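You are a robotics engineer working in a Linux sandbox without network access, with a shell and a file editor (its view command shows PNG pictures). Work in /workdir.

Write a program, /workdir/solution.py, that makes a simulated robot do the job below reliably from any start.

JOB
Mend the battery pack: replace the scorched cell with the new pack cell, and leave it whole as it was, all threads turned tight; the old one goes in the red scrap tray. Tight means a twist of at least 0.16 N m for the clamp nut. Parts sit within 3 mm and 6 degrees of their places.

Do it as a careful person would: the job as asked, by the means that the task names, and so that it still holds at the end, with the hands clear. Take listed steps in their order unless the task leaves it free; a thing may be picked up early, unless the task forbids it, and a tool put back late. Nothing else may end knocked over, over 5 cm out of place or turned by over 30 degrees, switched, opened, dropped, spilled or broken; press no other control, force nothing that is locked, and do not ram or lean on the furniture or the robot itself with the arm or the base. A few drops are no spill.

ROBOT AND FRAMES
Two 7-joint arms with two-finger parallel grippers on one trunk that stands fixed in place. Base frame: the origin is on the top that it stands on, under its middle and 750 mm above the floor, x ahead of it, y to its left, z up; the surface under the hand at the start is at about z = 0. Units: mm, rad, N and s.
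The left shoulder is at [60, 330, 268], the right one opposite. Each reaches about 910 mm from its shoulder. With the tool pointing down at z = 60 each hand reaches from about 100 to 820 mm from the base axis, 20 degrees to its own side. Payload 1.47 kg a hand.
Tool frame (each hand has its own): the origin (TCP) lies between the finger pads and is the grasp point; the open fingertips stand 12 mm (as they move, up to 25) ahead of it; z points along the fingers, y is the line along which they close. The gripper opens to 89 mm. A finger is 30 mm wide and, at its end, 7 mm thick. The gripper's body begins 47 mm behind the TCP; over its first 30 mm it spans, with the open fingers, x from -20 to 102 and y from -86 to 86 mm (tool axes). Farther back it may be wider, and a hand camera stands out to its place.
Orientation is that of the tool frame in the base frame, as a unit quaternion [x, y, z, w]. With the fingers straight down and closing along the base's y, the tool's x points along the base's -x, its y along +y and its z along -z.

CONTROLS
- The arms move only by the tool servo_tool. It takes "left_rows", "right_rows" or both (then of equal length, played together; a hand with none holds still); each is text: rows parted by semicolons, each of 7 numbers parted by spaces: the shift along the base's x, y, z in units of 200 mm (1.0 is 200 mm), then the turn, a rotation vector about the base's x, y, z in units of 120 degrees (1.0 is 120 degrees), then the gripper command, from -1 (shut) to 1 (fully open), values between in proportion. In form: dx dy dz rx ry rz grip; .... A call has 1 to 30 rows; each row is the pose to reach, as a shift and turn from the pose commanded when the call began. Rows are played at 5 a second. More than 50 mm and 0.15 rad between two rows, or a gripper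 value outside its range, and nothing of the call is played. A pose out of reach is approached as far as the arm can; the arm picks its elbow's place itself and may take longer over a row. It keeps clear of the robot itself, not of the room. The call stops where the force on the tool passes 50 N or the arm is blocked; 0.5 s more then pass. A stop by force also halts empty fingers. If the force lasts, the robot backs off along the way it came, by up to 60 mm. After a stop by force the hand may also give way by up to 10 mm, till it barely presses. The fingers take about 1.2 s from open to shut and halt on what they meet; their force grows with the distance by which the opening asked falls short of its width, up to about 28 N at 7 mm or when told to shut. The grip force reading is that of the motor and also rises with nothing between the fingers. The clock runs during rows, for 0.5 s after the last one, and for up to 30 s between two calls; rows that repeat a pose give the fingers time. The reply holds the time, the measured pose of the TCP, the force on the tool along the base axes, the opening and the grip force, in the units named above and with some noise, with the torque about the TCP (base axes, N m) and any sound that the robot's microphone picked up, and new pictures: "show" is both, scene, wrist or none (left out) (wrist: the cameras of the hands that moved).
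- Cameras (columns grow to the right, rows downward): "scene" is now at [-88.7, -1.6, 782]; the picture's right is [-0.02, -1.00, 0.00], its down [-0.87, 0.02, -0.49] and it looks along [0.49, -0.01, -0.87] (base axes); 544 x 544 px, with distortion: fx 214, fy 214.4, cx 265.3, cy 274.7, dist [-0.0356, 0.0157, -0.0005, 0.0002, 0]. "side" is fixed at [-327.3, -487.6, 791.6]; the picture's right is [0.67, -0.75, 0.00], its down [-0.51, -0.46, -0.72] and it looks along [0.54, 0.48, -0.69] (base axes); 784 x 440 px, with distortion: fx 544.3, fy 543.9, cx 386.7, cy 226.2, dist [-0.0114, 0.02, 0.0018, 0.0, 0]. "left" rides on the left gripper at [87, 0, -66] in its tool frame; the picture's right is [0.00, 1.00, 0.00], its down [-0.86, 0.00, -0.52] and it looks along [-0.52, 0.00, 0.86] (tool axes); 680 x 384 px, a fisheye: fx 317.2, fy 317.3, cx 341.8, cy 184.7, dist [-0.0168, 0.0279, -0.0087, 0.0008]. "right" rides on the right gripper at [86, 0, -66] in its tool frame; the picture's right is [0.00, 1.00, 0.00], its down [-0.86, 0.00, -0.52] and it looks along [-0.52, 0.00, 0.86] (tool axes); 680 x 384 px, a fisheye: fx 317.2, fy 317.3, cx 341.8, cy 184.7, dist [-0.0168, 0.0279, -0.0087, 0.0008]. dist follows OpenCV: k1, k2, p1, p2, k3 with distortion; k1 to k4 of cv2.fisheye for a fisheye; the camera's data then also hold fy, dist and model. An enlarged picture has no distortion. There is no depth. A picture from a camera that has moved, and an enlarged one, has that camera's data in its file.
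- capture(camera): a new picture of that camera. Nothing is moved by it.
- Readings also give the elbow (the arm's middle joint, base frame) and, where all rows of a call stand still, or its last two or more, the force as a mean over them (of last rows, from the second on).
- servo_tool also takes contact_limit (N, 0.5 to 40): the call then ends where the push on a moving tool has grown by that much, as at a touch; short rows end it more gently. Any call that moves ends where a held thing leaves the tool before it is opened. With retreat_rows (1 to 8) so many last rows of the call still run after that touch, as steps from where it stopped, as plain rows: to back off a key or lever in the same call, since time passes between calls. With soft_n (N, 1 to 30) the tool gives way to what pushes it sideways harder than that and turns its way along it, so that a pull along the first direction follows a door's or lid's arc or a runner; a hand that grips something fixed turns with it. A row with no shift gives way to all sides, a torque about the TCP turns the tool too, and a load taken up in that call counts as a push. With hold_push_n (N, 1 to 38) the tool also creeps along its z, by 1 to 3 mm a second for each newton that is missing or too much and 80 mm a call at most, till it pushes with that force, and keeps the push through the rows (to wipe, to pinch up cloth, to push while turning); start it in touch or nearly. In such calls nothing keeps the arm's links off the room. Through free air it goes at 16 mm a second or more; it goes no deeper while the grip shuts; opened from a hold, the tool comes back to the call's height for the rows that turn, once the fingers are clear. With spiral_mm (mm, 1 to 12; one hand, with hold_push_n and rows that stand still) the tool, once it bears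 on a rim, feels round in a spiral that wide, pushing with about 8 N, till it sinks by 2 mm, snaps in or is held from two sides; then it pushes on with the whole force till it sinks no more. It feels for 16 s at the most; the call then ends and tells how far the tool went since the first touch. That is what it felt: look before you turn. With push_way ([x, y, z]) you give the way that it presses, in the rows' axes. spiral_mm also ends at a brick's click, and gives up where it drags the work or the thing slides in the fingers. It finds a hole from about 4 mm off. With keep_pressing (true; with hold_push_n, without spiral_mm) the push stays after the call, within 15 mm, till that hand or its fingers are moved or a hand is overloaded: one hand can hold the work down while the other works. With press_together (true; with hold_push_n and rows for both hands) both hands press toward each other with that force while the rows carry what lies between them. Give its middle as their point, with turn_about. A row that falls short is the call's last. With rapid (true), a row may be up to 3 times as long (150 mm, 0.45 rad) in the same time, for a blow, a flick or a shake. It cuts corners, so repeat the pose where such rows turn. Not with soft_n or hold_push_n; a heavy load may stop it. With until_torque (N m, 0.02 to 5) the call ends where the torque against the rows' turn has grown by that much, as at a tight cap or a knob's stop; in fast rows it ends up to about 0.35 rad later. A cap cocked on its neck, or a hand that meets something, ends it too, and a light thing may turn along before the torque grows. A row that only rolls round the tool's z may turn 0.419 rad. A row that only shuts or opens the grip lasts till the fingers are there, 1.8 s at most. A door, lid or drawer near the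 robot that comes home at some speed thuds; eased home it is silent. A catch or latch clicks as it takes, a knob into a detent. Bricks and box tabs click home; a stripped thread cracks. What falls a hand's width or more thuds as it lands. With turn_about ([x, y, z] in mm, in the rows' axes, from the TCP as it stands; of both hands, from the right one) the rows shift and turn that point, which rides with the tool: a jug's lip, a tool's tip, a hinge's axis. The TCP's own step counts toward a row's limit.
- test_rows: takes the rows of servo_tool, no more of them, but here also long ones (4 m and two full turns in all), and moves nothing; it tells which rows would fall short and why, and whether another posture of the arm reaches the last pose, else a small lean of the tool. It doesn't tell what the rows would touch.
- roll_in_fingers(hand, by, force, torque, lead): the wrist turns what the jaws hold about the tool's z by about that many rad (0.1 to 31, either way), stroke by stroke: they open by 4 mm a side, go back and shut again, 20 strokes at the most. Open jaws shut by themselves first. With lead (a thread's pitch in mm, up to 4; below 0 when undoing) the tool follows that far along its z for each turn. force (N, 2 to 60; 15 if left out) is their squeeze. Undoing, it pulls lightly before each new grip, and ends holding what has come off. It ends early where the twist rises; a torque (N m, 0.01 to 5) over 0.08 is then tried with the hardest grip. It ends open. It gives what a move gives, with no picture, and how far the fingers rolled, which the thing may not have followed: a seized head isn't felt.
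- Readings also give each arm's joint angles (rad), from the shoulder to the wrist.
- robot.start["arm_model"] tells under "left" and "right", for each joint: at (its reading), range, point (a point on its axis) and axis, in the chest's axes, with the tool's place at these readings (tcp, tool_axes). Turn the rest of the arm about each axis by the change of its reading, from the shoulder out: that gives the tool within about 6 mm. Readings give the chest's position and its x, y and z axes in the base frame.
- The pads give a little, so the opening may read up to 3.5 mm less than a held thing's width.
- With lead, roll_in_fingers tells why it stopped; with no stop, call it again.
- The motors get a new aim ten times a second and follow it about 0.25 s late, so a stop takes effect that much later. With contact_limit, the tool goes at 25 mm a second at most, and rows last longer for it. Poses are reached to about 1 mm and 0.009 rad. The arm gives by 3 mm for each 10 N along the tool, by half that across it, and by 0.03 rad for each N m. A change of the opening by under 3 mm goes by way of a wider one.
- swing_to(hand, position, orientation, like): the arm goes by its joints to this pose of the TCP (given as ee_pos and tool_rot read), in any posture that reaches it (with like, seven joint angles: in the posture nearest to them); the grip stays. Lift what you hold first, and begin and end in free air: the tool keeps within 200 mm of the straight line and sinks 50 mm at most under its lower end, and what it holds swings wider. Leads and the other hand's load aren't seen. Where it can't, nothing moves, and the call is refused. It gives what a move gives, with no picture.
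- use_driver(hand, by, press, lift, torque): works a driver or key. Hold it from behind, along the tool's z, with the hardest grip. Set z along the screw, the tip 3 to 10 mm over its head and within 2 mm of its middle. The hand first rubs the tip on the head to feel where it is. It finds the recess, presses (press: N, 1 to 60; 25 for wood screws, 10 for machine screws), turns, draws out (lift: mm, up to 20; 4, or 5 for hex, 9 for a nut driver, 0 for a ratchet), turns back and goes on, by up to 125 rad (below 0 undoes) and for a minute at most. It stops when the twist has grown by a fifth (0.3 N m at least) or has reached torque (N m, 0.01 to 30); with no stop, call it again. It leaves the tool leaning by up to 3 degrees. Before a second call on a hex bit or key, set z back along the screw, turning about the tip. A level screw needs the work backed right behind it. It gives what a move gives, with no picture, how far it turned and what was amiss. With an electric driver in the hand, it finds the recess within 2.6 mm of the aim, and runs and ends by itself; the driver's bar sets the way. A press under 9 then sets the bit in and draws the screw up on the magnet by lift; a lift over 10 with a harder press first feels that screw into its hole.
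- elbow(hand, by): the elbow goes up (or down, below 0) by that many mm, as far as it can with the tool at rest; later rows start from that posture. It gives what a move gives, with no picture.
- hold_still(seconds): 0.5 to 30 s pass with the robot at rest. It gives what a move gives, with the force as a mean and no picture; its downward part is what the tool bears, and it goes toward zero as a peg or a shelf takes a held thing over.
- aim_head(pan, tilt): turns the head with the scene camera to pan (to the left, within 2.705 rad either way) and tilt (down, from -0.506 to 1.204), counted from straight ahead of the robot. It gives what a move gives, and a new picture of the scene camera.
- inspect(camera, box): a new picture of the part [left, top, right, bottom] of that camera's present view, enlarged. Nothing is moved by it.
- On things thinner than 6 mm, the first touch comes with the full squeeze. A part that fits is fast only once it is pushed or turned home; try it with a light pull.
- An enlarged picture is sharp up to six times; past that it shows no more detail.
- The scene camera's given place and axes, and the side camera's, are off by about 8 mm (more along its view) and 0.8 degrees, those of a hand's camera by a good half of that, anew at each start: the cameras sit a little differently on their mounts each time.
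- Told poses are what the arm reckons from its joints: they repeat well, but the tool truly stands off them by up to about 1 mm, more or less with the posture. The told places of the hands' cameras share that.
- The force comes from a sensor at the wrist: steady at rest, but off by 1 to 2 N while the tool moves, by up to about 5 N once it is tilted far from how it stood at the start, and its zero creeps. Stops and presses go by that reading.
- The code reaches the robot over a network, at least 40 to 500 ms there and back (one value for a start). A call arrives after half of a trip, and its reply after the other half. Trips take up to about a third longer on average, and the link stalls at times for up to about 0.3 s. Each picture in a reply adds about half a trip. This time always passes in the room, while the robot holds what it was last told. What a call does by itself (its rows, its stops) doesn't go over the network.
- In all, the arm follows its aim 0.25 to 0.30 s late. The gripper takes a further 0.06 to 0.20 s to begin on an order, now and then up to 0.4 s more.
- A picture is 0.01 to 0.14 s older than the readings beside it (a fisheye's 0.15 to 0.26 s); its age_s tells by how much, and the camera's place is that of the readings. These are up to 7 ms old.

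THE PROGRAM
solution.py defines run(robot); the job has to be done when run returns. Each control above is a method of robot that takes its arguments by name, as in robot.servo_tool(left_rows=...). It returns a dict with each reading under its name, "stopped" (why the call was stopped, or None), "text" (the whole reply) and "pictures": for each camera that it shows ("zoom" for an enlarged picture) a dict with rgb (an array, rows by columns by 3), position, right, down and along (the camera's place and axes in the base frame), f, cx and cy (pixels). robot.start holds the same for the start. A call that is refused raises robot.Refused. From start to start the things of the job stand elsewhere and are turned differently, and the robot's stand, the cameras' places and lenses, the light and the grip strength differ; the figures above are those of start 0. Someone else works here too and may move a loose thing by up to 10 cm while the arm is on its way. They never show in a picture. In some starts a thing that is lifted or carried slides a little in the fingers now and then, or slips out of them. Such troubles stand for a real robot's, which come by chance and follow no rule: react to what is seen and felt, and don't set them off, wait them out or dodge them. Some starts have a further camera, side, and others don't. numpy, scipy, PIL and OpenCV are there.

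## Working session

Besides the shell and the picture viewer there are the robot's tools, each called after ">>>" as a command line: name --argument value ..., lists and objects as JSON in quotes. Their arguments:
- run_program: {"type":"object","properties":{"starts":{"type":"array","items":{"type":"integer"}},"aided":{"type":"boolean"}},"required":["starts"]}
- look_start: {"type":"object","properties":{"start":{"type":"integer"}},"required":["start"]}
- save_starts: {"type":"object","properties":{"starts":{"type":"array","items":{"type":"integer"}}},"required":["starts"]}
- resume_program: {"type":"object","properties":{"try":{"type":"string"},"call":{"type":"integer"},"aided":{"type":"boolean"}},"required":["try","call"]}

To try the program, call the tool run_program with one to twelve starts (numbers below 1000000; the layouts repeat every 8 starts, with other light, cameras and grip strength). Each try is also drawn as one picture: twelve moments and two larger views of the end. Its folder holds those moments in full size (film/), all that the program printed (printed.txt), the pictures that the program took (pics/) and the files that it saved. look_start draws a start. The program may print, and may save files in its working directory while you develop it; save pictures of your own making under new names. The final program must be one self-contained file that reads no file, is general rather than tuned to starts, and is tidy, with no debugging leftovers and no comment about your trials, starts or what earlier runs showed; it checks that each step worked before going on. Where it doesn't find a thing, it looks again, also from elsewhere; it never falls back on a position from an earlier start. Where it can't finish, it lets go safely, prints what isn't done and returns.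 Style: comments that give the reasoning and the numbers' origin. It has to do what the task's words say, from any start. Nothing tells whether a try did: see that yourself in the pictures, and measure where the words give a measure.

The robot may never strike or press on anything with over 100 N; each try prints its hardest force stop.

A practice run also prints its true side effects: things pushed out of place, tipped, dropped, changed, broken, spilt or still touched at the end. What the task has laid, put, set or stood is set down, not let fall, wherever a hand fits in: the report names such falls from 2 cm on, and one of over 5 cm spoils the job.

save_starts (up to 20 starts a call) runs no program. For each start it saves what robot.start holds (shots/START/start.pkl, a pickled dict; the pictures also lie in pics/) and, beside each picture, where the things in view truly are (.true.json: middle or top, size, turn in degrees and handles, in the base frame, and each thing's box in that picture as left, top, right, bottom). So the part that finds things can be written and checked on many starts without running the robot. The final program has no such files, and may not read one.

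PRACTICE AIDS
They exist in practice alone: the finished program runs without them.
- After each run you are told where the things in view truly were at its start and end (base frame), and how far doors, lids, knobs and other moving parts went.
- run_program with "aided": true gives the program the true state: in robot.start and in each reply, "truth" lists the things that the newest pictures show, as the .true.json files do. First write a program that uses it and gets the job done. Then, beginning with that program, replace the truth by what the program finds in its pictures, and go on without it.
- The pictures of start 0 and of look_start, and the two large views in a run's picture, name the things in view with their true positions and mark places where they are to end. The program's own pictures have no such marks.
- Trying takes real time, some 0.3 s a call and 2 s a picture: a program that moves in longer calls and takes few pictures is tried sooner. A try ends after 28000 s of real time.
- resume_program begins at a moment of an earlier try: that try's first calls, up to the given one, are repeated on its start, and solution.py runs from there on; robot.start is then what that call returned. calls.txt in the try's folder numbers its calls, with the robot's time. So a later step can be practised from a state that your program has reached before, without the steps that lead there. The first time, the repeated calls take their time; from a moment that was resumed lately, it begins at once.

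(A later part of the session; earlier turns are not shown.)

```bash
cd /workdir && sed -n 1,330p src/e_job.py
```

```text
# ------------------------------------------------------------------- the job

ATTEMPTS = 5
STROKE = 200 * DEG                      # as far as the wrist turns a nut without the camera nearing the mast
NUT_PULL = 2.5                          # N: a nut that bears this pull is on its thread
TIGHT = 0.16                            # N m, as the job asks


def finger_drop(lean):
    """From the TCP down to the fingers' lowest corner."""
    return FINGERTIP * np.cos(lean) + FINGER_HALF * abs(np.sin(lean))


def grip_stance(thing, heading, lean, depth, play):
    """The stance in which the fingers' lowest corner reaches `depth` down the thing's sides."""
    corner = FINGER_HALF * np.cos(lean) - FINGERTIP * abs(np.sin(lean))
    # Leaning fingers hold near that corner, but 7 mm within their edge.
    place = thing.pose[:3] - np.sign(lean) * max(7 - corner, 0) * towards(heading)
    return Stance(*place + (finger_drop(lean) - depth) * UP, heading, lean, thing.shape.width + play)


def turned(stance, angle):
    """A stance turned along the posts' thread."""
    return stance._replace(heading=stance.heading + angle).raised(angle / (2 * np.pi) * PITCH)


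class Job:
    def __init__(self, robot):
        self.robot = robot
        self.arms = [Arm(robot, 'left'), Arm(robot, 'right')]
        self.arm = self.arms[0]         # one arm works at a time, the other is at rest
        self.spacer, self.plates, self.tray = make_spacer(), make_plates(), make_tray()
        self.nuts = [make_nut('left nut', POST), make_nut('right nut', -POST)]
        self.old_cell, self.new_cell = make_scorched_cell(), make_new_cell()
        self.room = Room(self.arms, [*make_frame(), self.spacer, *self.plates, *self.nuts,
                                     self.old_cell, self.new_cell, self.tray])
        self.tight_top = {}             # the height of each nut as it was found, by touch

    def steps(self):
        """All there is to do, in its order, as (words, action, arguments)."""
        return [('finding the pack', self.get_ready),
                *((f'looking round with the {arm.side} hand', self.survey, arm) for arm in self.arms),
                ('finding the new cell and the red tray', self.find_the_rest),
                *((f'taking off the {t.name}', self.take_off, t) for t in self.nuts + self.plates[::-1]),
                ('finding the scorched cell', self.find_scorched_cell),
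                ('putting the scorched cell in the red tray', self.scrap, self.old_cell),
                *((f'fitting the {t.name}', self.install, t) for t in [self.new_cell] + self.plates),
                *((f'screwing on the {t.name}', self.screw_on, t) for t in self.nuts[::-1]),
                ('tightening the nuts', self.tighten)]

    def persist(self, action, *arguments):
        """Does a step, and does it over where it has not worked."""
        lost = None
        for attempt in range(ATTEMPTS):
            try:
                if attempt:
                    self.back_off()
                if self.arm.wound_up:
                    self.arm.unwind()
                if lost:
                    self.look_for(lost)
                    lost = None
                return action(*arguments)
            except Misfit as trouble:
                print(f'Trying again: {trouble}')
                if isinstance(trouble, Lost):
                    lost = trouble.thing
        raise Stuck(f'it did not work in {ATTEMPTS} attempts')

    def back_off(self):
        """Frees the hand: what it holds is parked, anything else is let go."""
        arm = self.arm
        if arm.load:
            self.lift_load(max(POST_TOP + 12 + arm.load.height - arm.load_pose()[2], 10))
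            self.park()
            self.see_pack()
        else:
            arm.set_opening(min(arm.stance.opening + 8, 60))
            arm.move(arm.aim.raised(40), step=8, strict=False)

    def travel(self, goal):
        self.arm.move(*self.room.route(self.arm, goal), pause=1)

    def use(self, arm):
        """Changes arms. Each reckons places a little differently, so it looks at the pack for itself."""
        if arm is not self.arm:
            self.travel(self.arm.rest)
            self.arm = arm
            self.see_pack()

    def nearest_arm(self, place):
        return min(self.arms, key=lambda arm: apart(arm.shoulder, place))

    # Finding things

    def get_ready(self):
        for arm in self.arms:
            arm.unwind()
        self.find_pack_and_leaflet()

    def survey(self, arm):
        self.arm = arm
        self.calibrate()
        # The hand's camera looks back at the fingers; leaning lets it see ahead.
        self.travel(arm.rest._replace(lean=20 * DEG, opening=88))
        self.room.surveys[arm.side] = view = arm.look()
        for thing in (self.tray, self.new_cell):
            if thing.pose is None:
                self.sight(thing, view, arm.rest, 240)
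        self.travel(arm.rest)

    def find_the_rest(self):
        """Nothing is taken apart before all that the job needs has been seen."""
        for thing in (self.tray, self.new_cell):
            if thing.pose is None:
                self.locate(thing)

    def find_pack_and_leaflet(self):
        """By the head's camera, to within some 20 mm."""
        lid, drawing = self.plates[-1], make_drawing()
        for pan, tilt in ((0, 1.2), (0, 0.95), (0.5, 1.1), (-0.5, 1.1)):
            view = View(self.robot.aim_head(pan=pan, tilt=tilt)['pictures']['scene'])
            for pose in rough_poses(view, lid, (250, 0), lid.seat, 250):
                # The true lid has a nut on either end.
                ends = [at(pose[:3] + nut.station * towards(pose[3]), nut.seat - 3) for nut in self.nuts]
                blue = [at(pose[:3] + x * towards(pose[3]), lid.seat) for x in (-35, 0, 35)]
                if min(view.share('blue', p, 8) for p in blue) < 0.6 or max(view.share('blue', p, 6) for p in ends) > 0.6:
                    continue
                for place in rough_poses(view, drawing, (250, 0), drawing.height, 250):
                    if apart(place, pose) > 90:
                        self.place_pack([*pose[:3], np.pi / 2 + wrap(pose[3] - np.pi / 2, np.pi)])
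                        self.room.drawing = place[:2]
                        return
        raise Stuck('the pack and its leaflet are not to be seen')

    def calibrate(self):
        """Finds how the hand's camera sits on its mount, from six views of the closed pack.

        As told, it is some 5 mm and 0.5 degrees off; the holes allow 1 mm.
        """
        arm, lid = self.arm, self.plates[-1]
        rims, views, poses, before = self.rims_of(lid), [], [], lid.pose
        for shift, z, turn in ((0, 310, 0), (0, 195, 0), (45, 195, 80), (-45, 195, 80), (0, 195, 150), (0, 310, 150)):
            heading = arm.easiest(lid.pose[3], lid.pose, np.pi)
            place = lid.pose[:3] + shift * towards(heading)
            self.travel(Stance(*at(place, z), heading - np.sign(heading) * turn * DEG, 0, 70))
            view, spread = arm.look(), (10, 10, 10, 0.1, 0, 0)
            guesses = [pose for error in (-8, 8) for pose in rough_poses(view, lid, lid.pose, lid.seat + error, 110, 2)
                       if apart(pose, self.room.drawing) > 70]
            pose, _ = best_fit(view, rims, guesses + [lid.pose], spread)
            views.append(arm.zoom(view, lid, pose))
            pose, quality = fit_pose(views[-1], rims, pose, spread)
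            if quality < 0.35:
                raise Misfit('the lid is not clearly seen')
            pose[3] = lid.pose[3] + wrap(pose[3] - lid.pose[3], np.pi)
            poses.append(pose)
            self.place_pack(pose)
        pose, arm.fix, quality = mounting(views, poses, Outline(rims), lid.seat)
        if quality < 0.35:
            arm.fix = np.zeros(6)
            raise Misfit('the views of the pack do not agree')
        self.place_pack(pose)
        # What the head's camera got wrong about the pack, it got wrong about the leaflet too.
        if apart(pose, before) < 35:
            self.room.drawing = self.room.drawing + (pose - before)[:2]

    def seat_of(self, thing):
        pack = self.spacer.pose
        return np.array([*at(pack[:3] + thing.station * towards(pack[3]), thing.seat), pack[3], 0, 0])

    def along_pack(self, arm):
        return arm.easiest(self.spacer.pose[3], self.spacer.pose, np.pi)

    def place_pack(self, pose):
        self.spacer.pose = np.array(pose)
        for thing in self.room.things:
            if thing.in_pack:
                thing.pose = self.seat_of(thing)

    def top_layer(self):
        return [layer for layer in [self.spacer] + self.plates if layer.in_pack][-1]

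    def rims_of(self, thing):
        """The nuts hide the ends of the lid, and stand in for them."""
        nuts = [nut for nut in self.nuts if nut.in_pack and thing is self.plates[-1]]
        return [*thing.rims, *(NUT_RIM._replace(x=nut.station, z=NUT_RIM.z + nut.height) for nut in nuts)]

    def see_pack(self):
        """Looks where the pack is now (it is loose), and that its top layer lies as it should."""
        layer = self.top_layer()
        view = self.locate(layer)
        self.place_pack(layer.pose)
        return view

    def levels(self, thing, place, reach=0):
        """The heights at which the top of a level thing can be, within `reach` of that place."""
        if thing.in_pack:
            return [thing.seat]
        levels = [thing.height]
        if thing is self.new_cell or (thing is not self.tray and self.tray.covers(place)):
            levels.append(TRAY_FLOOR + thing.height)
        if thing is not self.tray and self.spacer.covers(place, 30 + reach):
            levels += [z + thing.height for z in (BASE_TOP, max(self.top_layer().seat, CELL_TOP), POST_TOP)]
        return levels

    def sight(self, thing, view, centre, span):
        """Looks for a thing in a view, and notes its pose if it is there."""
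        rims, last = self.rims_of(thing), thing.pose
        turning = 0 if thing.round else 0.1
        heights = {round(z / 25): z for z in self.levels(thing, centre, span / 3)[::-1]}.values()
        blots = [blot for z in heights for blot in rough_poses(view, thing, centre, z, span)]
        for blot in sorted(blots, key=lambda blot: apart(blot, centre)) + [last] * (last is not None):
            if not thing.in_pack and self.is_taken(blot, thing):
                continue
            close = self.arm.zoom(view, thing, blot)
            guesses = [blot] + rough_poses(close, thing, blot, blot[2], 10, 1)
            if last is not None and apart(last, blot) < 25:
                guesses.append(last * [1, 1, 1, 1, 0, 0])
            pose, quality = best_fit(close, rims, guesses, (5, 5, 5, turning, 0, 0))
            level = min(self.levels(thing, pose), key=lambda z: abs(z - pose[2]))
            if abs(level - pose[2]) < 0.035 * (close.origin[2] - level):
                # The line of sight is surer than the distance along it.
                pose[:3] += (pose[:3] - close.origin) * (level - pose[2]) / (pose[2] - close.origin[2])
                pose, quality = fit_pose(close, rims, pose, (5, 5, 0, turning, 0, 0), reaches=(2, 1.5))
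            elif thing.in_pack or pose[2] < level:
                continue
            if quality > 0.35:
                if last is not None:
                    pose[3] = last[3] + wrap(pose[3] - last[3], np.pi)
                thing.pose = pose
                return True
        return False

    def is_taken(self, pose, thing):
        """Whether what shows there is something else: a print on the leaflet, the robot, its twin."""
        height = self.room.height(pose[None, :3], -3, thing)[0]
        return height > pose[2] - 3 and height != self.tray.height

    def above(self, thing, place, height):
        """The stance from which to look down on a thing: along it, if it is a plate."""
        arm = self.arm
        if thing.round or thing is self.tray or place is not thing.pose:
            headings = arm.easiest(arm.aim.heading + np.arange(0, 360, 30) * DEG, place)
        else:
            headings = self.grip_headings(arm, thing)
        opening = 0 if arm.load else min(thing.shape.width + 20, 56)
        stances = [Stance(*place[:3] + height * UP, heading, 0, opening) for heading in headings]
        lifts = np.maximum(self.room.lift(arm, stances, 12) + 8, 0)
        best = np.argmin(lifts + 10 * np.abs(headings - arm.aim.heading) + 8 * np.abs(headings - arm.bearing(place)))
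        return stances[best].raised(lifts[best])

    def lookouts(self, thing):
        """Brings the hand to one place after another from which the thing may show."""
        last = thing.pose
        places = [np.array([x, side * y, 0]) for x, y in ((120, 130), (230, 330), (420, 330), (250, 520), (450, 540))
                  for side in (-1, 1)]
        places.sort(key=lambda place: apart(place, self.arm.aim if last is None else last))
        looks = [] if last is None else [(last, 90, 110), (last, 250, 220)]
        for place, height, span in looks + [(place, 330, 240) for place in places if not thing.in_pack]:
            if not thing.in_pack and not self.arm.load:
                self.use(self.nearest_arm(place))
            self.travel(self.above(thing, place, height))
            yield place, span

    def locate(self, thing):
        """Finds a thing, and returns a view of it from straight above."""
        for centre, span in self.lookouts(thing):
            for _ in range(3):
                view = self.arm.look()
                if not self.sight(thing, view, centre, span):
                    break
                stance, aim = self.above(thing, thing.pose, 90), self.arm.aim
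                if np.linalg.norm(stance.point - aim.point) < 12 and abs(stance.heading - aim.heading) < 0.15:
                    return view
                self.travel(stance)
                centre, span = thing.pose, 110
        raise Stuck(f'the {thing.name} is nowhere to be seen')

    def look_for(self, thing):
        """Finds a part that was lost. Over the pack, it may have fallen into its seat."""
        if thing in (self.old_cell, self.new_cell) and apart(thing.pose, self.seat_of(thing)) < 10:
            # Too little shows of a cell in its hole.
            thing.in_pack = abs(self.touch(thing, 30) - thing.seat) < 2
        if not thing.in_pack:
            self.locate(thing)
            thing.in_pack = np.linalg.norm((thing.pose - self.seat_of(thing))[:3]) < 3

    def find_scorched_cell(self):
        """It is the one without a white cap."""
        view, cell = self.see_pack(), self.old_cell
        caps = []
        for cell.station in CELL_STATIONS:
            caps.append(view.paleness(self.seat_of(cell)[:3], 5))
        darkest, second = np.argsort(caps)[:2]
        if caps[darkest] > 0.6 * caps[second]:
            raise Misfit('no cell looks scorched')
        cell.station = self.new_cell.station = CELL_STATIONS[darkest]
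        cell.pose = self.seat_of(cell)

    # Taking things up and putting them down

    def grip_headings(self, arm, thing):
        """A plate is always taken alike, so that it goes back the same way round as it came off."""
        turns = np.arange(0, 360, 15) * DEG if thing.round else [self.along_pack(arm) - self.spacer.pose[3]]
        return arm.easiest(thing.pose[3] + np.array(turns), thing.pose)

    def plan_grip(self, thing):
        """The arm and stance that take a loose thing with the least lean and the most room."""
        options = []
        for arm in self.arms:
            grips = np.array([grip_stance(thing, heading, lean * DEG, min(thing.height - 1.3, 15), 14)
                              for heading in self.grip_headings(arm, thing)
                              for lean in (0, -10, -20, -30, -40, 15, 30)])
            overlap = self.room.lift(arm, grips, 3, thing)
            costs = (5 * self.room.risk(grips) + 100 * np.abs(grips[:, 4]) + 5 * np.abs(grips[:, 3] - arm.aim.heading)
                     + 0.2 * apart(arm.shoulder, thing.pose))
            options += [(costs[i], arm, Stance(*grips[i])) for i in np.flatnonzero(overlap < 1)]
        for _, arm, grip in sorted(options, key=lambda option: option[0]):
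            # Tried 5 mm nearer to the column and lower, lest it be on the very edge of the reach.
            worst = Stance(*grip.point - 5 * (towards(arm.bearing(grip)) + UP), *grip[3:])
            if arm.reaches(self.room.route(arm, grip.raised(35)) + [worst]):
                return arm, grip
        raise Misfit(f'no hand gets at the {thing.name}')

    def pick_up(self, thing):
        self.locate(thing)
        arm, grip = self.plan_grip(thing)
        self.use(arm)
        planned = thing.pose
        self.travel(grip.raised(35))
```

```bash
cd /workdir && sed -n 331,800p src/e_job.py; cat dbg.py dev.sh build.sh lg.sh
```

```text
        if not self.sight(thing, arm.look(), planned, 60) or apart(thing.pose, planned) > 6:
            raise Misfit(f'the {thing.name} has been moved')
        turn = 0 if thing.round else thing.pose[3] - planned[3]
        self.take(thing, Stance(*grip.point + (thing.pose - planned)[:3], grip.heading + turn, *grip[4:]), 35)

    def reach_down(self, grip):
        self.travel(grip.raised(25))
        self.arm.settle(grip.raised(25))
        if self.arm.feel(grip, 4) and self.arm.stance.z > grip.z + 2:
            raise Misfit('the fingers met something on their way down')

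    def take(self, thing, grip, height):
        self.reach_down(grip)
        self.arm.grasp(thing)
        self.lift_load(height)

    def lift_load(self, height):
        arm, thing = self.arm, self.arm.load
        # The heaviest plate weighs 1.4 N, and the posts rub a little.
        if not arm.lift_out(height, NUT_PULL if thing in self.nuts else 5):
            arm.release()
            raise Lost(thing, 'is caught on the pack')

    def measure_hold(self):
        """Looks how the load sits in the fingers now."""
        arm, thing = self.arm, self.arm.load
        expected = arm.load_pose()
        view = arm.zoom(arm.look(), thing, expected)
        turning, tilting = 0 if thing.round else 0.01, 0 if thing in self.nuts else 0.1
        pose, quality = fit_pose(view, thing.rims, expected, (0.5, 0.5, 0, turning, 0, 0), reaches=(2.5, 1.5, 1.5))
        # Distance along the line of sight shows poorly, so a slide is believed only if it fits much better.
        slides = [expected + [*arm.turn.apply([x, 0, z]), 0, tilt * tilting, 0]
                  for x in (-6, 0, 6) for z in (0, 6) for tilt in (-2, 0, 2)]
        slid, better = best_fit(view, thing.rims, slides, (3, 3, 3, turning, tilting, 0))
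        if 0.7 * better > quality:
            pose, quality = slid, better
        if quality > 0.35:
            arm.note_hold(pose)
        return quality > 0.35

    def set_down(self, pose):
        arm, thing = self.arm, self.arm.load
        self.travel(arm.stance_for(pose).raised(35))
        self.measure_hold()
        goal = arm.stance_for(pose)
        arm.move(goal.raised(25))
        if not arm.feel(goal.raised(-12), 2.5, step=2) or arm.stance.z > goal.z + 8:
            self.room.blocks.append((disc(30), pose))
            raise Misfit(f'the {thing.name} did not come to stand where it should')
        arm.release()
        arm.move(arm.aim.raised(30), step=10)

    def park(self):
        self.set_down(self.room.parking_place(self.arm))

    # Opening the pack

    def take_off(self, thing):
        if thing.in_pack:
            # The parts are parked on the side where the scorched cell has to go.
            self.use(self.nearest_arm(self.tray.pose))
            self.see_pack()
            if thing in self.nuts:
                self.unscrew(thing)
            else:
                grip = grip_stance(thing, self.along_pack(self.arm), 0, thing.height - 1, 8)
                self.take(thing, grip, POST_TOP + 12 + thing.height - thing.seat)
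            self.park()
        self.locate(thing)

    def scrap(self, cell):
        if cell.in_pack:
            self.use(self.nearest_arm(self.tray.pose))
            self.see_pack()
            # The spacer leaves 11 mm of the cell free. The lean lets the hand work near its own shoulder.
            self.take(cell, grip_stance(cell, self.along_pack(self.arm), -20 * DEG, 9.5, 8), 75)
        elif not self.tray.covers(cell.pose, -8):
            self.pick_up(cell)
        if self.arm.load:
            self.locate(self.tray)
            arm, tray = self.arm, self.tray.pose
            spots = [tray[:3] + turn_of(tray).apply([x, y, 0]) for x in (0, -15, 15, -30, 30) for y in (0, -12, 12)]
            poses = [np.array([*at(spot, TRAY_FLOOR + cell.height), arm.bearing(spot), 0, 0]) for spot in spots]
            lifts = self.room.lift(arm, [arm.stance_for(pose) for pose in poses], 8)
            self.set_down(poses[np.maximum(lifts, self.tray.height).argmin()])
        self.locate(self.tray)
        self.locate(cell)
        if not self.tray.covers(cell.pose, -8):
            raise Misfit(f'the {cell.name} is not in the {self.tray.name}')

    # Closing the pack

    def install(self, thing):
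        if not thing.in_pack:
            self.pick_up(thing)
            self.insert(thing)
        self.see_pack()

    def bring_over(self, thing, heading):
        """Holds the load exactly over its seat, just higher than the posts. Returns the stance in the seat."""
        arm, seat = self.arm, self.seat_of(thing)
        seat[3] = heading
        lift = POST_TOP + 6 + thing.height - thing.seat
        self.travel(arm.stance_for(seat).raised(lift + 10))
        if not self.measure_hold():
            raise Misfit(f'the {thing.name} does not show clearly in the fingers')
        arm.settle(arm.stance_for(seat).raised(lift))
        return arm.stance_for(seat)

    def insert(self, thing):
        arm = self.arm
        goal = self.bring_over(thing, self.along_pack(arm) if thing.round else self.spacer.pose[3])
        # The fingers meet the spacer some 4 mm before a cell is home; it sinks the rest by itself.
        home = max(goal.z, SPACER_TOP + finger_drop(goal.lean))
        for _ in range(4):
            if not arm.feel(arm.aim._replace(z=home - 5), 5, step=2):
                raise Misfit(f'the {thing.name} has missed the pack')
            if arm.stance.z < home + 2.5:
                break
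            arm.press(7, spiral_mm=4)
        else:
            raise Misfit(f'the {thing.name} does not go in')
        arm.release()
        thing.in_pack, thing.pose = True, self.seat_of(thing)
        arm.move(arm.aim.raised(30), step=10)
        if thing.round and abs(self.touch(thing) - thing.seat) > 2:
            raise Stuck(f'the {thing.name} has not sunk into its seat')

    def touch(self, thing, reach=13):
        """The height of a part's top in the pack, felt with the shut fingers from `reach` over its seat."""
        arm, seat = self.arm, self.seat_of(thing)
        stance = Stance(*seat[:3] + FINGERTIP * UP, self.along_pack(arm), 0, 0)
        self.travel(stance.raised(reach + 5)._replace(opening=arm.aim.opening))
        arm.set_opening(0)
        arm.settle(stance.raised(reach))
        arm.feel(stance.raised(-5), 3, step=1)
        top = arm.stance.z - FINGERTIP
        arm.move(stance.raised(reach + 5))
        return top

    # The nuts

    def at_nut(self, nut, top, side):
        """The open hand round the head of a nut, wound to one side of its stroke."""
        seat = self.seat_of(nut)
        heading = self.arm.bearing(seat) / 3 + side * STROKE / 2
        return Stance(*at(seat, top + FINGERTIP - 12), heading, 0, nut.shape.width + 8)

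    def stroke(self, nut, angle):
        """Takes a new grip and turns the nut by `angle` (above 0 undoes it), following the thread."""
        arm = self.arm
        start = self.at_nut(nut, 0, -np.sign(angle))._replace(z=arm.aim.z)
        shut = start._replace(opening=0)
        arm.move(start._replace(heading=arm.aim.heading), start, shut, turned(shut, angle))
        if arm.stance.opening < nut.shape.width - 6:
            nut.in_pack = False
            raise Lost(nut, 'has left its post')

    def let_go_of(self, nut):
        self.arm.set_opening(nut.shape.width + 8)
        self.arm.move(self.arm.aim.raised(25), step=10)

    def top_of(self, nut):
        top = self.touch(nut)
        if top < nut.seat - 3.5:
            nut.in_pack = False
            raise Lost(nut, 'is not on its post')
        return top

    def unscrew(self, nut):
        arm = self.arm
        top = self.top_of(nut)
        self.tight_top.setdefault(nut, top)
        grip = self.at_nut(nut, top, -1)
        self.reach_down(grip)
        # The thread holds for about seven turns; the post's tip has none.
        for count in range(1, 22):
            self.stroke(nut, STROKE)
            risen = top - self.tight_top[nut] + count * STROKE / (2 * np.pi) * PITCH
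            if risen > 6.5 and arm.lift_out(20, NUT_PULL):
                nut.pose[2] = top + arm.stance.z - grip.z
                arm.take_over(nut)
                return
        raise Misfit(f'the {nut.name} does not come off')

    def start_thread(self, nut):
        arm = self.arm
        goal = self.bring_over(nut, self.at_nut(nut, 0, 1).heading)
        if not arm.feel(goal.raised(2), 4, step=1):
            raise Misfit(f'the {nut.name} has missed its post')
        # The post's pointed tip centres the nut, which sinks by 4 mm to the thread.
        arm.press(4)
        if arm.load_pose()[2] - nut.height > POST_TOP - 1.5:
            raise Misfit(f'the {nut.name} does not slip over its post')
        start = Stance(*arm.stance.point, *goal[3:])
        arm.move(start, turned(start, -STROKE))
        arm.load, nut.in_pack, nut.pose = None, True, self.seat_of(nut)
        for _ in range(2):
            self.stroke(nut, -STROKE)
        if arm.lift_out(20, NUT_PULL):
            arm.load, nut.in_pack = nut, False
            raise Misfit(f'the {nut.name} has not caught its thread')
        self.let_go_of(nut)

    def screw_on(self, nut):
        """Leaves the nut 1 mm short: drawn down alone, it would lever up the lid's other end."""
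        if not nut.in_pack:
            self.pick_up(nut)
            if abs(self.arm.hold.lean) > 2 * DEG:
                raise Misfit(f'the {nut.name} has to lie where the upright hand can take it')
            self.start_thread(nut)
        for _ in range(3):
            self.see_pack()
            top = self.top_of(nut)
            angle = (top - self.tight_top[nut] - 0.7) / PITCH * 2 * np.pi
            if angle < np.pi:
                return
            self.reach_down(self.at_nut(nut, top, 1))
            count = int(angle / STROKE) + 1
            for _ in range(count):
                self.stroke(nut, -angle / count)
            self.let_go_of(nut)
        raise Misfit(f'the {nut.name} does not go down its thread')

    def tighten(self):
        # The first nut is tried again once the second bears on the lid as well.
        for nut in self.nuts + self.nuts[:1]:
            self.see_pack()
            self.reach_down(self.at_nut(nut, self.tight_top[nut] + 0.7, 1))
            self.draw_tight(nut)
            self.let_go_of(nut)
        for nut in self.nuts:
            if abs(self.touch(nut) - self.tight_top[nut]) > 2:
                raise Stuck(f'the {nut.name} is tight, but not at the height that it had')
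        self.see_pack()

    def draw_tight(self, nut):
        """Turns on in small steps, and no further than needed: a tight nut takes the loose pack along.

        The twist grows over the last half turn. A single reading is off by up to
        0.1 N m, so the mean of the last few has to exceed TIGHT by a safe margin.
        """
        arm, readings = self.arm, [0.0] * 10
        for _ in range(5):
            self.stroke(nut, -0.01)
            end = arm.aim.heading - STROKE + 0.3
            while arm.aim.heading > end:
                arm.move(turned(arm.aim, -0.12 if max(readings[-3:]) > 0.12 else -0.3))
                readings.append(arm.twist - arm.idle_twist)
                if any(np.mean(readings[-n:]) > TIGHT + margin for n, margin in ((3, 0.1), (5, 0.07), (10, 0.03))):
                    return
        raise Stuck(f'the {nut.name} does not get tight')

    def finish(self):
        """Leaves the hands empty and clear of the work."""
        try:
            self.back_off()
        except (Misfit, Stuck):
            if self.arm.load:
                self.arm.feel(self.arm.aim._replace(z=FINGERTIP))
                self.arm.release()
        self.travel(self.arm.rest)


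def run(robot):
    job = Job(robot)
    steps = job.steps()
    try:
        while steps:
            job.persist(*steps[0][1:])
            print('Done:', steps.pop(0)[0])
    except (Stuck, robot.Refused) as reason:
        print(f'Giving up: {reason}')
        print('Not done:', '; '.join(step[0] for step in steps))
    try:
        job.finish()
    except (Misfit, robot.Refused) as reason:
        print(f'Not done: taking the hand back to its rest ({reason})')


# ---- development log (not part of the program)
import time as _time, sys as _sys, pickle as _pickle
np.set_printoptions(precision=1,suppress=True,linewidth=220)
_LOG=open('log.txt','w');_N=[0,0.0];_TRUTH={}
def _log(*a): _LOG.write(' '.join(' '.join(str(x).split()) for x in (_N[0],'t%.0f'%_N[1],*a))+'\n');_LOG.flush()
_print=print
def print(*a): _log('##',*a);(a[0]=='Done:' and 'tighten' not in a[1]) or _print(_N[0],*[x if 'Traceback' in x or 'File' in x else x[:110] for x in a])
def _p(p): return np.r_[p[:3],np.array(p[3:5])/DEG]
class _Robot:
    def __init__(s,r): s.r=r;s.start=r.start;s.Refused=r.Refused
    def __getattr__(s,k):
        def f(**kw):
            r=getattr(s.r,k)(**kw);_N[0]+=1;_N[1]=r.get('time',_N[1])
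            if r.get('truth'): _TRUTH['t']=r['truth']
            side=kw.get('hand') or ('left' if 'left_rows' in kw else 'right' if 'right_rows' in kw else None)
            st=[];fr=_sys._getframe(1)
            while fr and fr.f_code.co_name not in('persist','run'): st.append(fr.f_code.co_name);fr=fr.f_back
            st='/'.join(x for x in st[::-1] if x not in('play','move'))
            if side and k!='test_rows': _log(st,side[0],np.array(r[side+'_ee_pos']),'f',np.array(r.get(side+'_mean force') or r[side+'_force']),'tq',r[side+'_torque'][2],'w',r[side+'_gripper_width'],'g',r[side+'_grasp_force'],'q',np.array(r[side+'_joint angles']),(r['stopped'] or '')[:110],[l for l in r['text'].split('\n') if not l.startswith(('left','right','chest','head','time','stopped'))] or '')
            else: _log(st,k+(' '+r['text'][:110] if k=='test_rows' else ''))
            return r
        return f
_NAMES={'lid':'pack lid','bus bar':'copper bus bar','left nut':'clamp nut','right nut':'clamp nut','new cell':'pack cell','spacer':'cell spacer','red tray':'red scrap tray'}
def _err(thing,pose):
    ts=[t for t in _TRUTH.get('t',[]) if t['name']==_NAMES.get(thing.name,thing.name)]
    if not ts: return ''
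    c=lambda t:np.array([*t.get('centre',t.get('top'))[:2],t.get('foot_top_z',[0,26])[1]])
    t=min(ts,key=lambda t:np.linalg.norm(c(t)-pose[:3]));return 'ERR %s %.1f tilt %s'%(pose[:3]-c(t),0 if thing.round else wrap(pose[3]-t['yaw']*DEG,np.pi)/DEG,t.get('tilt'))
_Q=[]
def _wrap(owner,name,after):
    old=owner[name] if isinstance(owner,dict) else getattr(owner,name)
    def new(*a,**k):
        r=old(*a,**k);after(r,*a);return r
    owner.__setitem__(name,new) if isinstance(owner,dict) else setattr(owner,name,new)
def _qs():
    s=' '.join('%.2f'%q for q in (_Q if len(_Q)<9 else _Q[:1]+[max(_Q[1:])]+_Q[-3:]));_Q.clear();return s
_wrap(globals(),'fit_pose',lambda r,*a:_Q.append(r[1]))
_wrap(globals(),'mounting',lambda r,*a:_log('  MOUNT',_p(r[0]),r[1][:3]/DEG,r[1][3:],'q %.2f'%r[2],_qs(),'FIX',r[1].round(5).tolist()))
_wrap(Job,'sight',lambda r,s,t,*a:_log('  SIGHT',t.name,r and _p(t.pose),_qs(),r and _err(t,t.pose)))
_wrap(Job,'measure_hold',lambda r,s:_log('  HOLD',s.arm.load.name,s.arm.hold.offset,np.array(s.arm.hold[1:])/DEG,_qs(),_err(s.arm.load,s.arm.load_pose())))
_mh=Job.measure_hold
def _mh2(s):
    a=s.arm;p=a.load_pose();t=a.load;r=_mh(s);_log('  PRIOR',t.name,_err(t,p));return r
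Job.measure_hold=_mh2
_wrap(Job,'touch',lambda r,s,t,*a:_log('  TOUCH',t.name,'%.1f'%r))
_wrap(Job,'calibrate',lambda r,s:_log('  LEAFLET',s.room.drawing+[70.5,100]))
_wrap(Room,'route',lambda r,*a:apart(r[0],r[-1])>40 and _log('  ROUTE',*[_p(x).round() for x in r[:3]]))
_run=run
def run(robot):
    try: _run(_Robot(robot))
    except Exception:
        import traceback;print(traceback.format_exc()[-1500:])
cd /workdir; bash build.sh; cat sol.py dbg.py > solution.py; python3 -m pyflakes sol.py 2>/dev/null; python3 -c "import sol"
cd /workdir; cat src/*.py > ${1:-sol.py}
# lg.sh dir [from] [to] : condensed log
awk -v a=${2:-0} -v b=${3:-9999} '$1>=a && $1<=b' $1/log.txt | sed 's/ q \[[^]]*\]//; s/: the force on the tool changed.*/ touch/; s/new\///g' | grep -v "capture$\|inspect$" | cut -c1-200
```

```bash
cd /workdir && bash dev.sh && wc -l solution.py
```

```text
1401 solution.py
```

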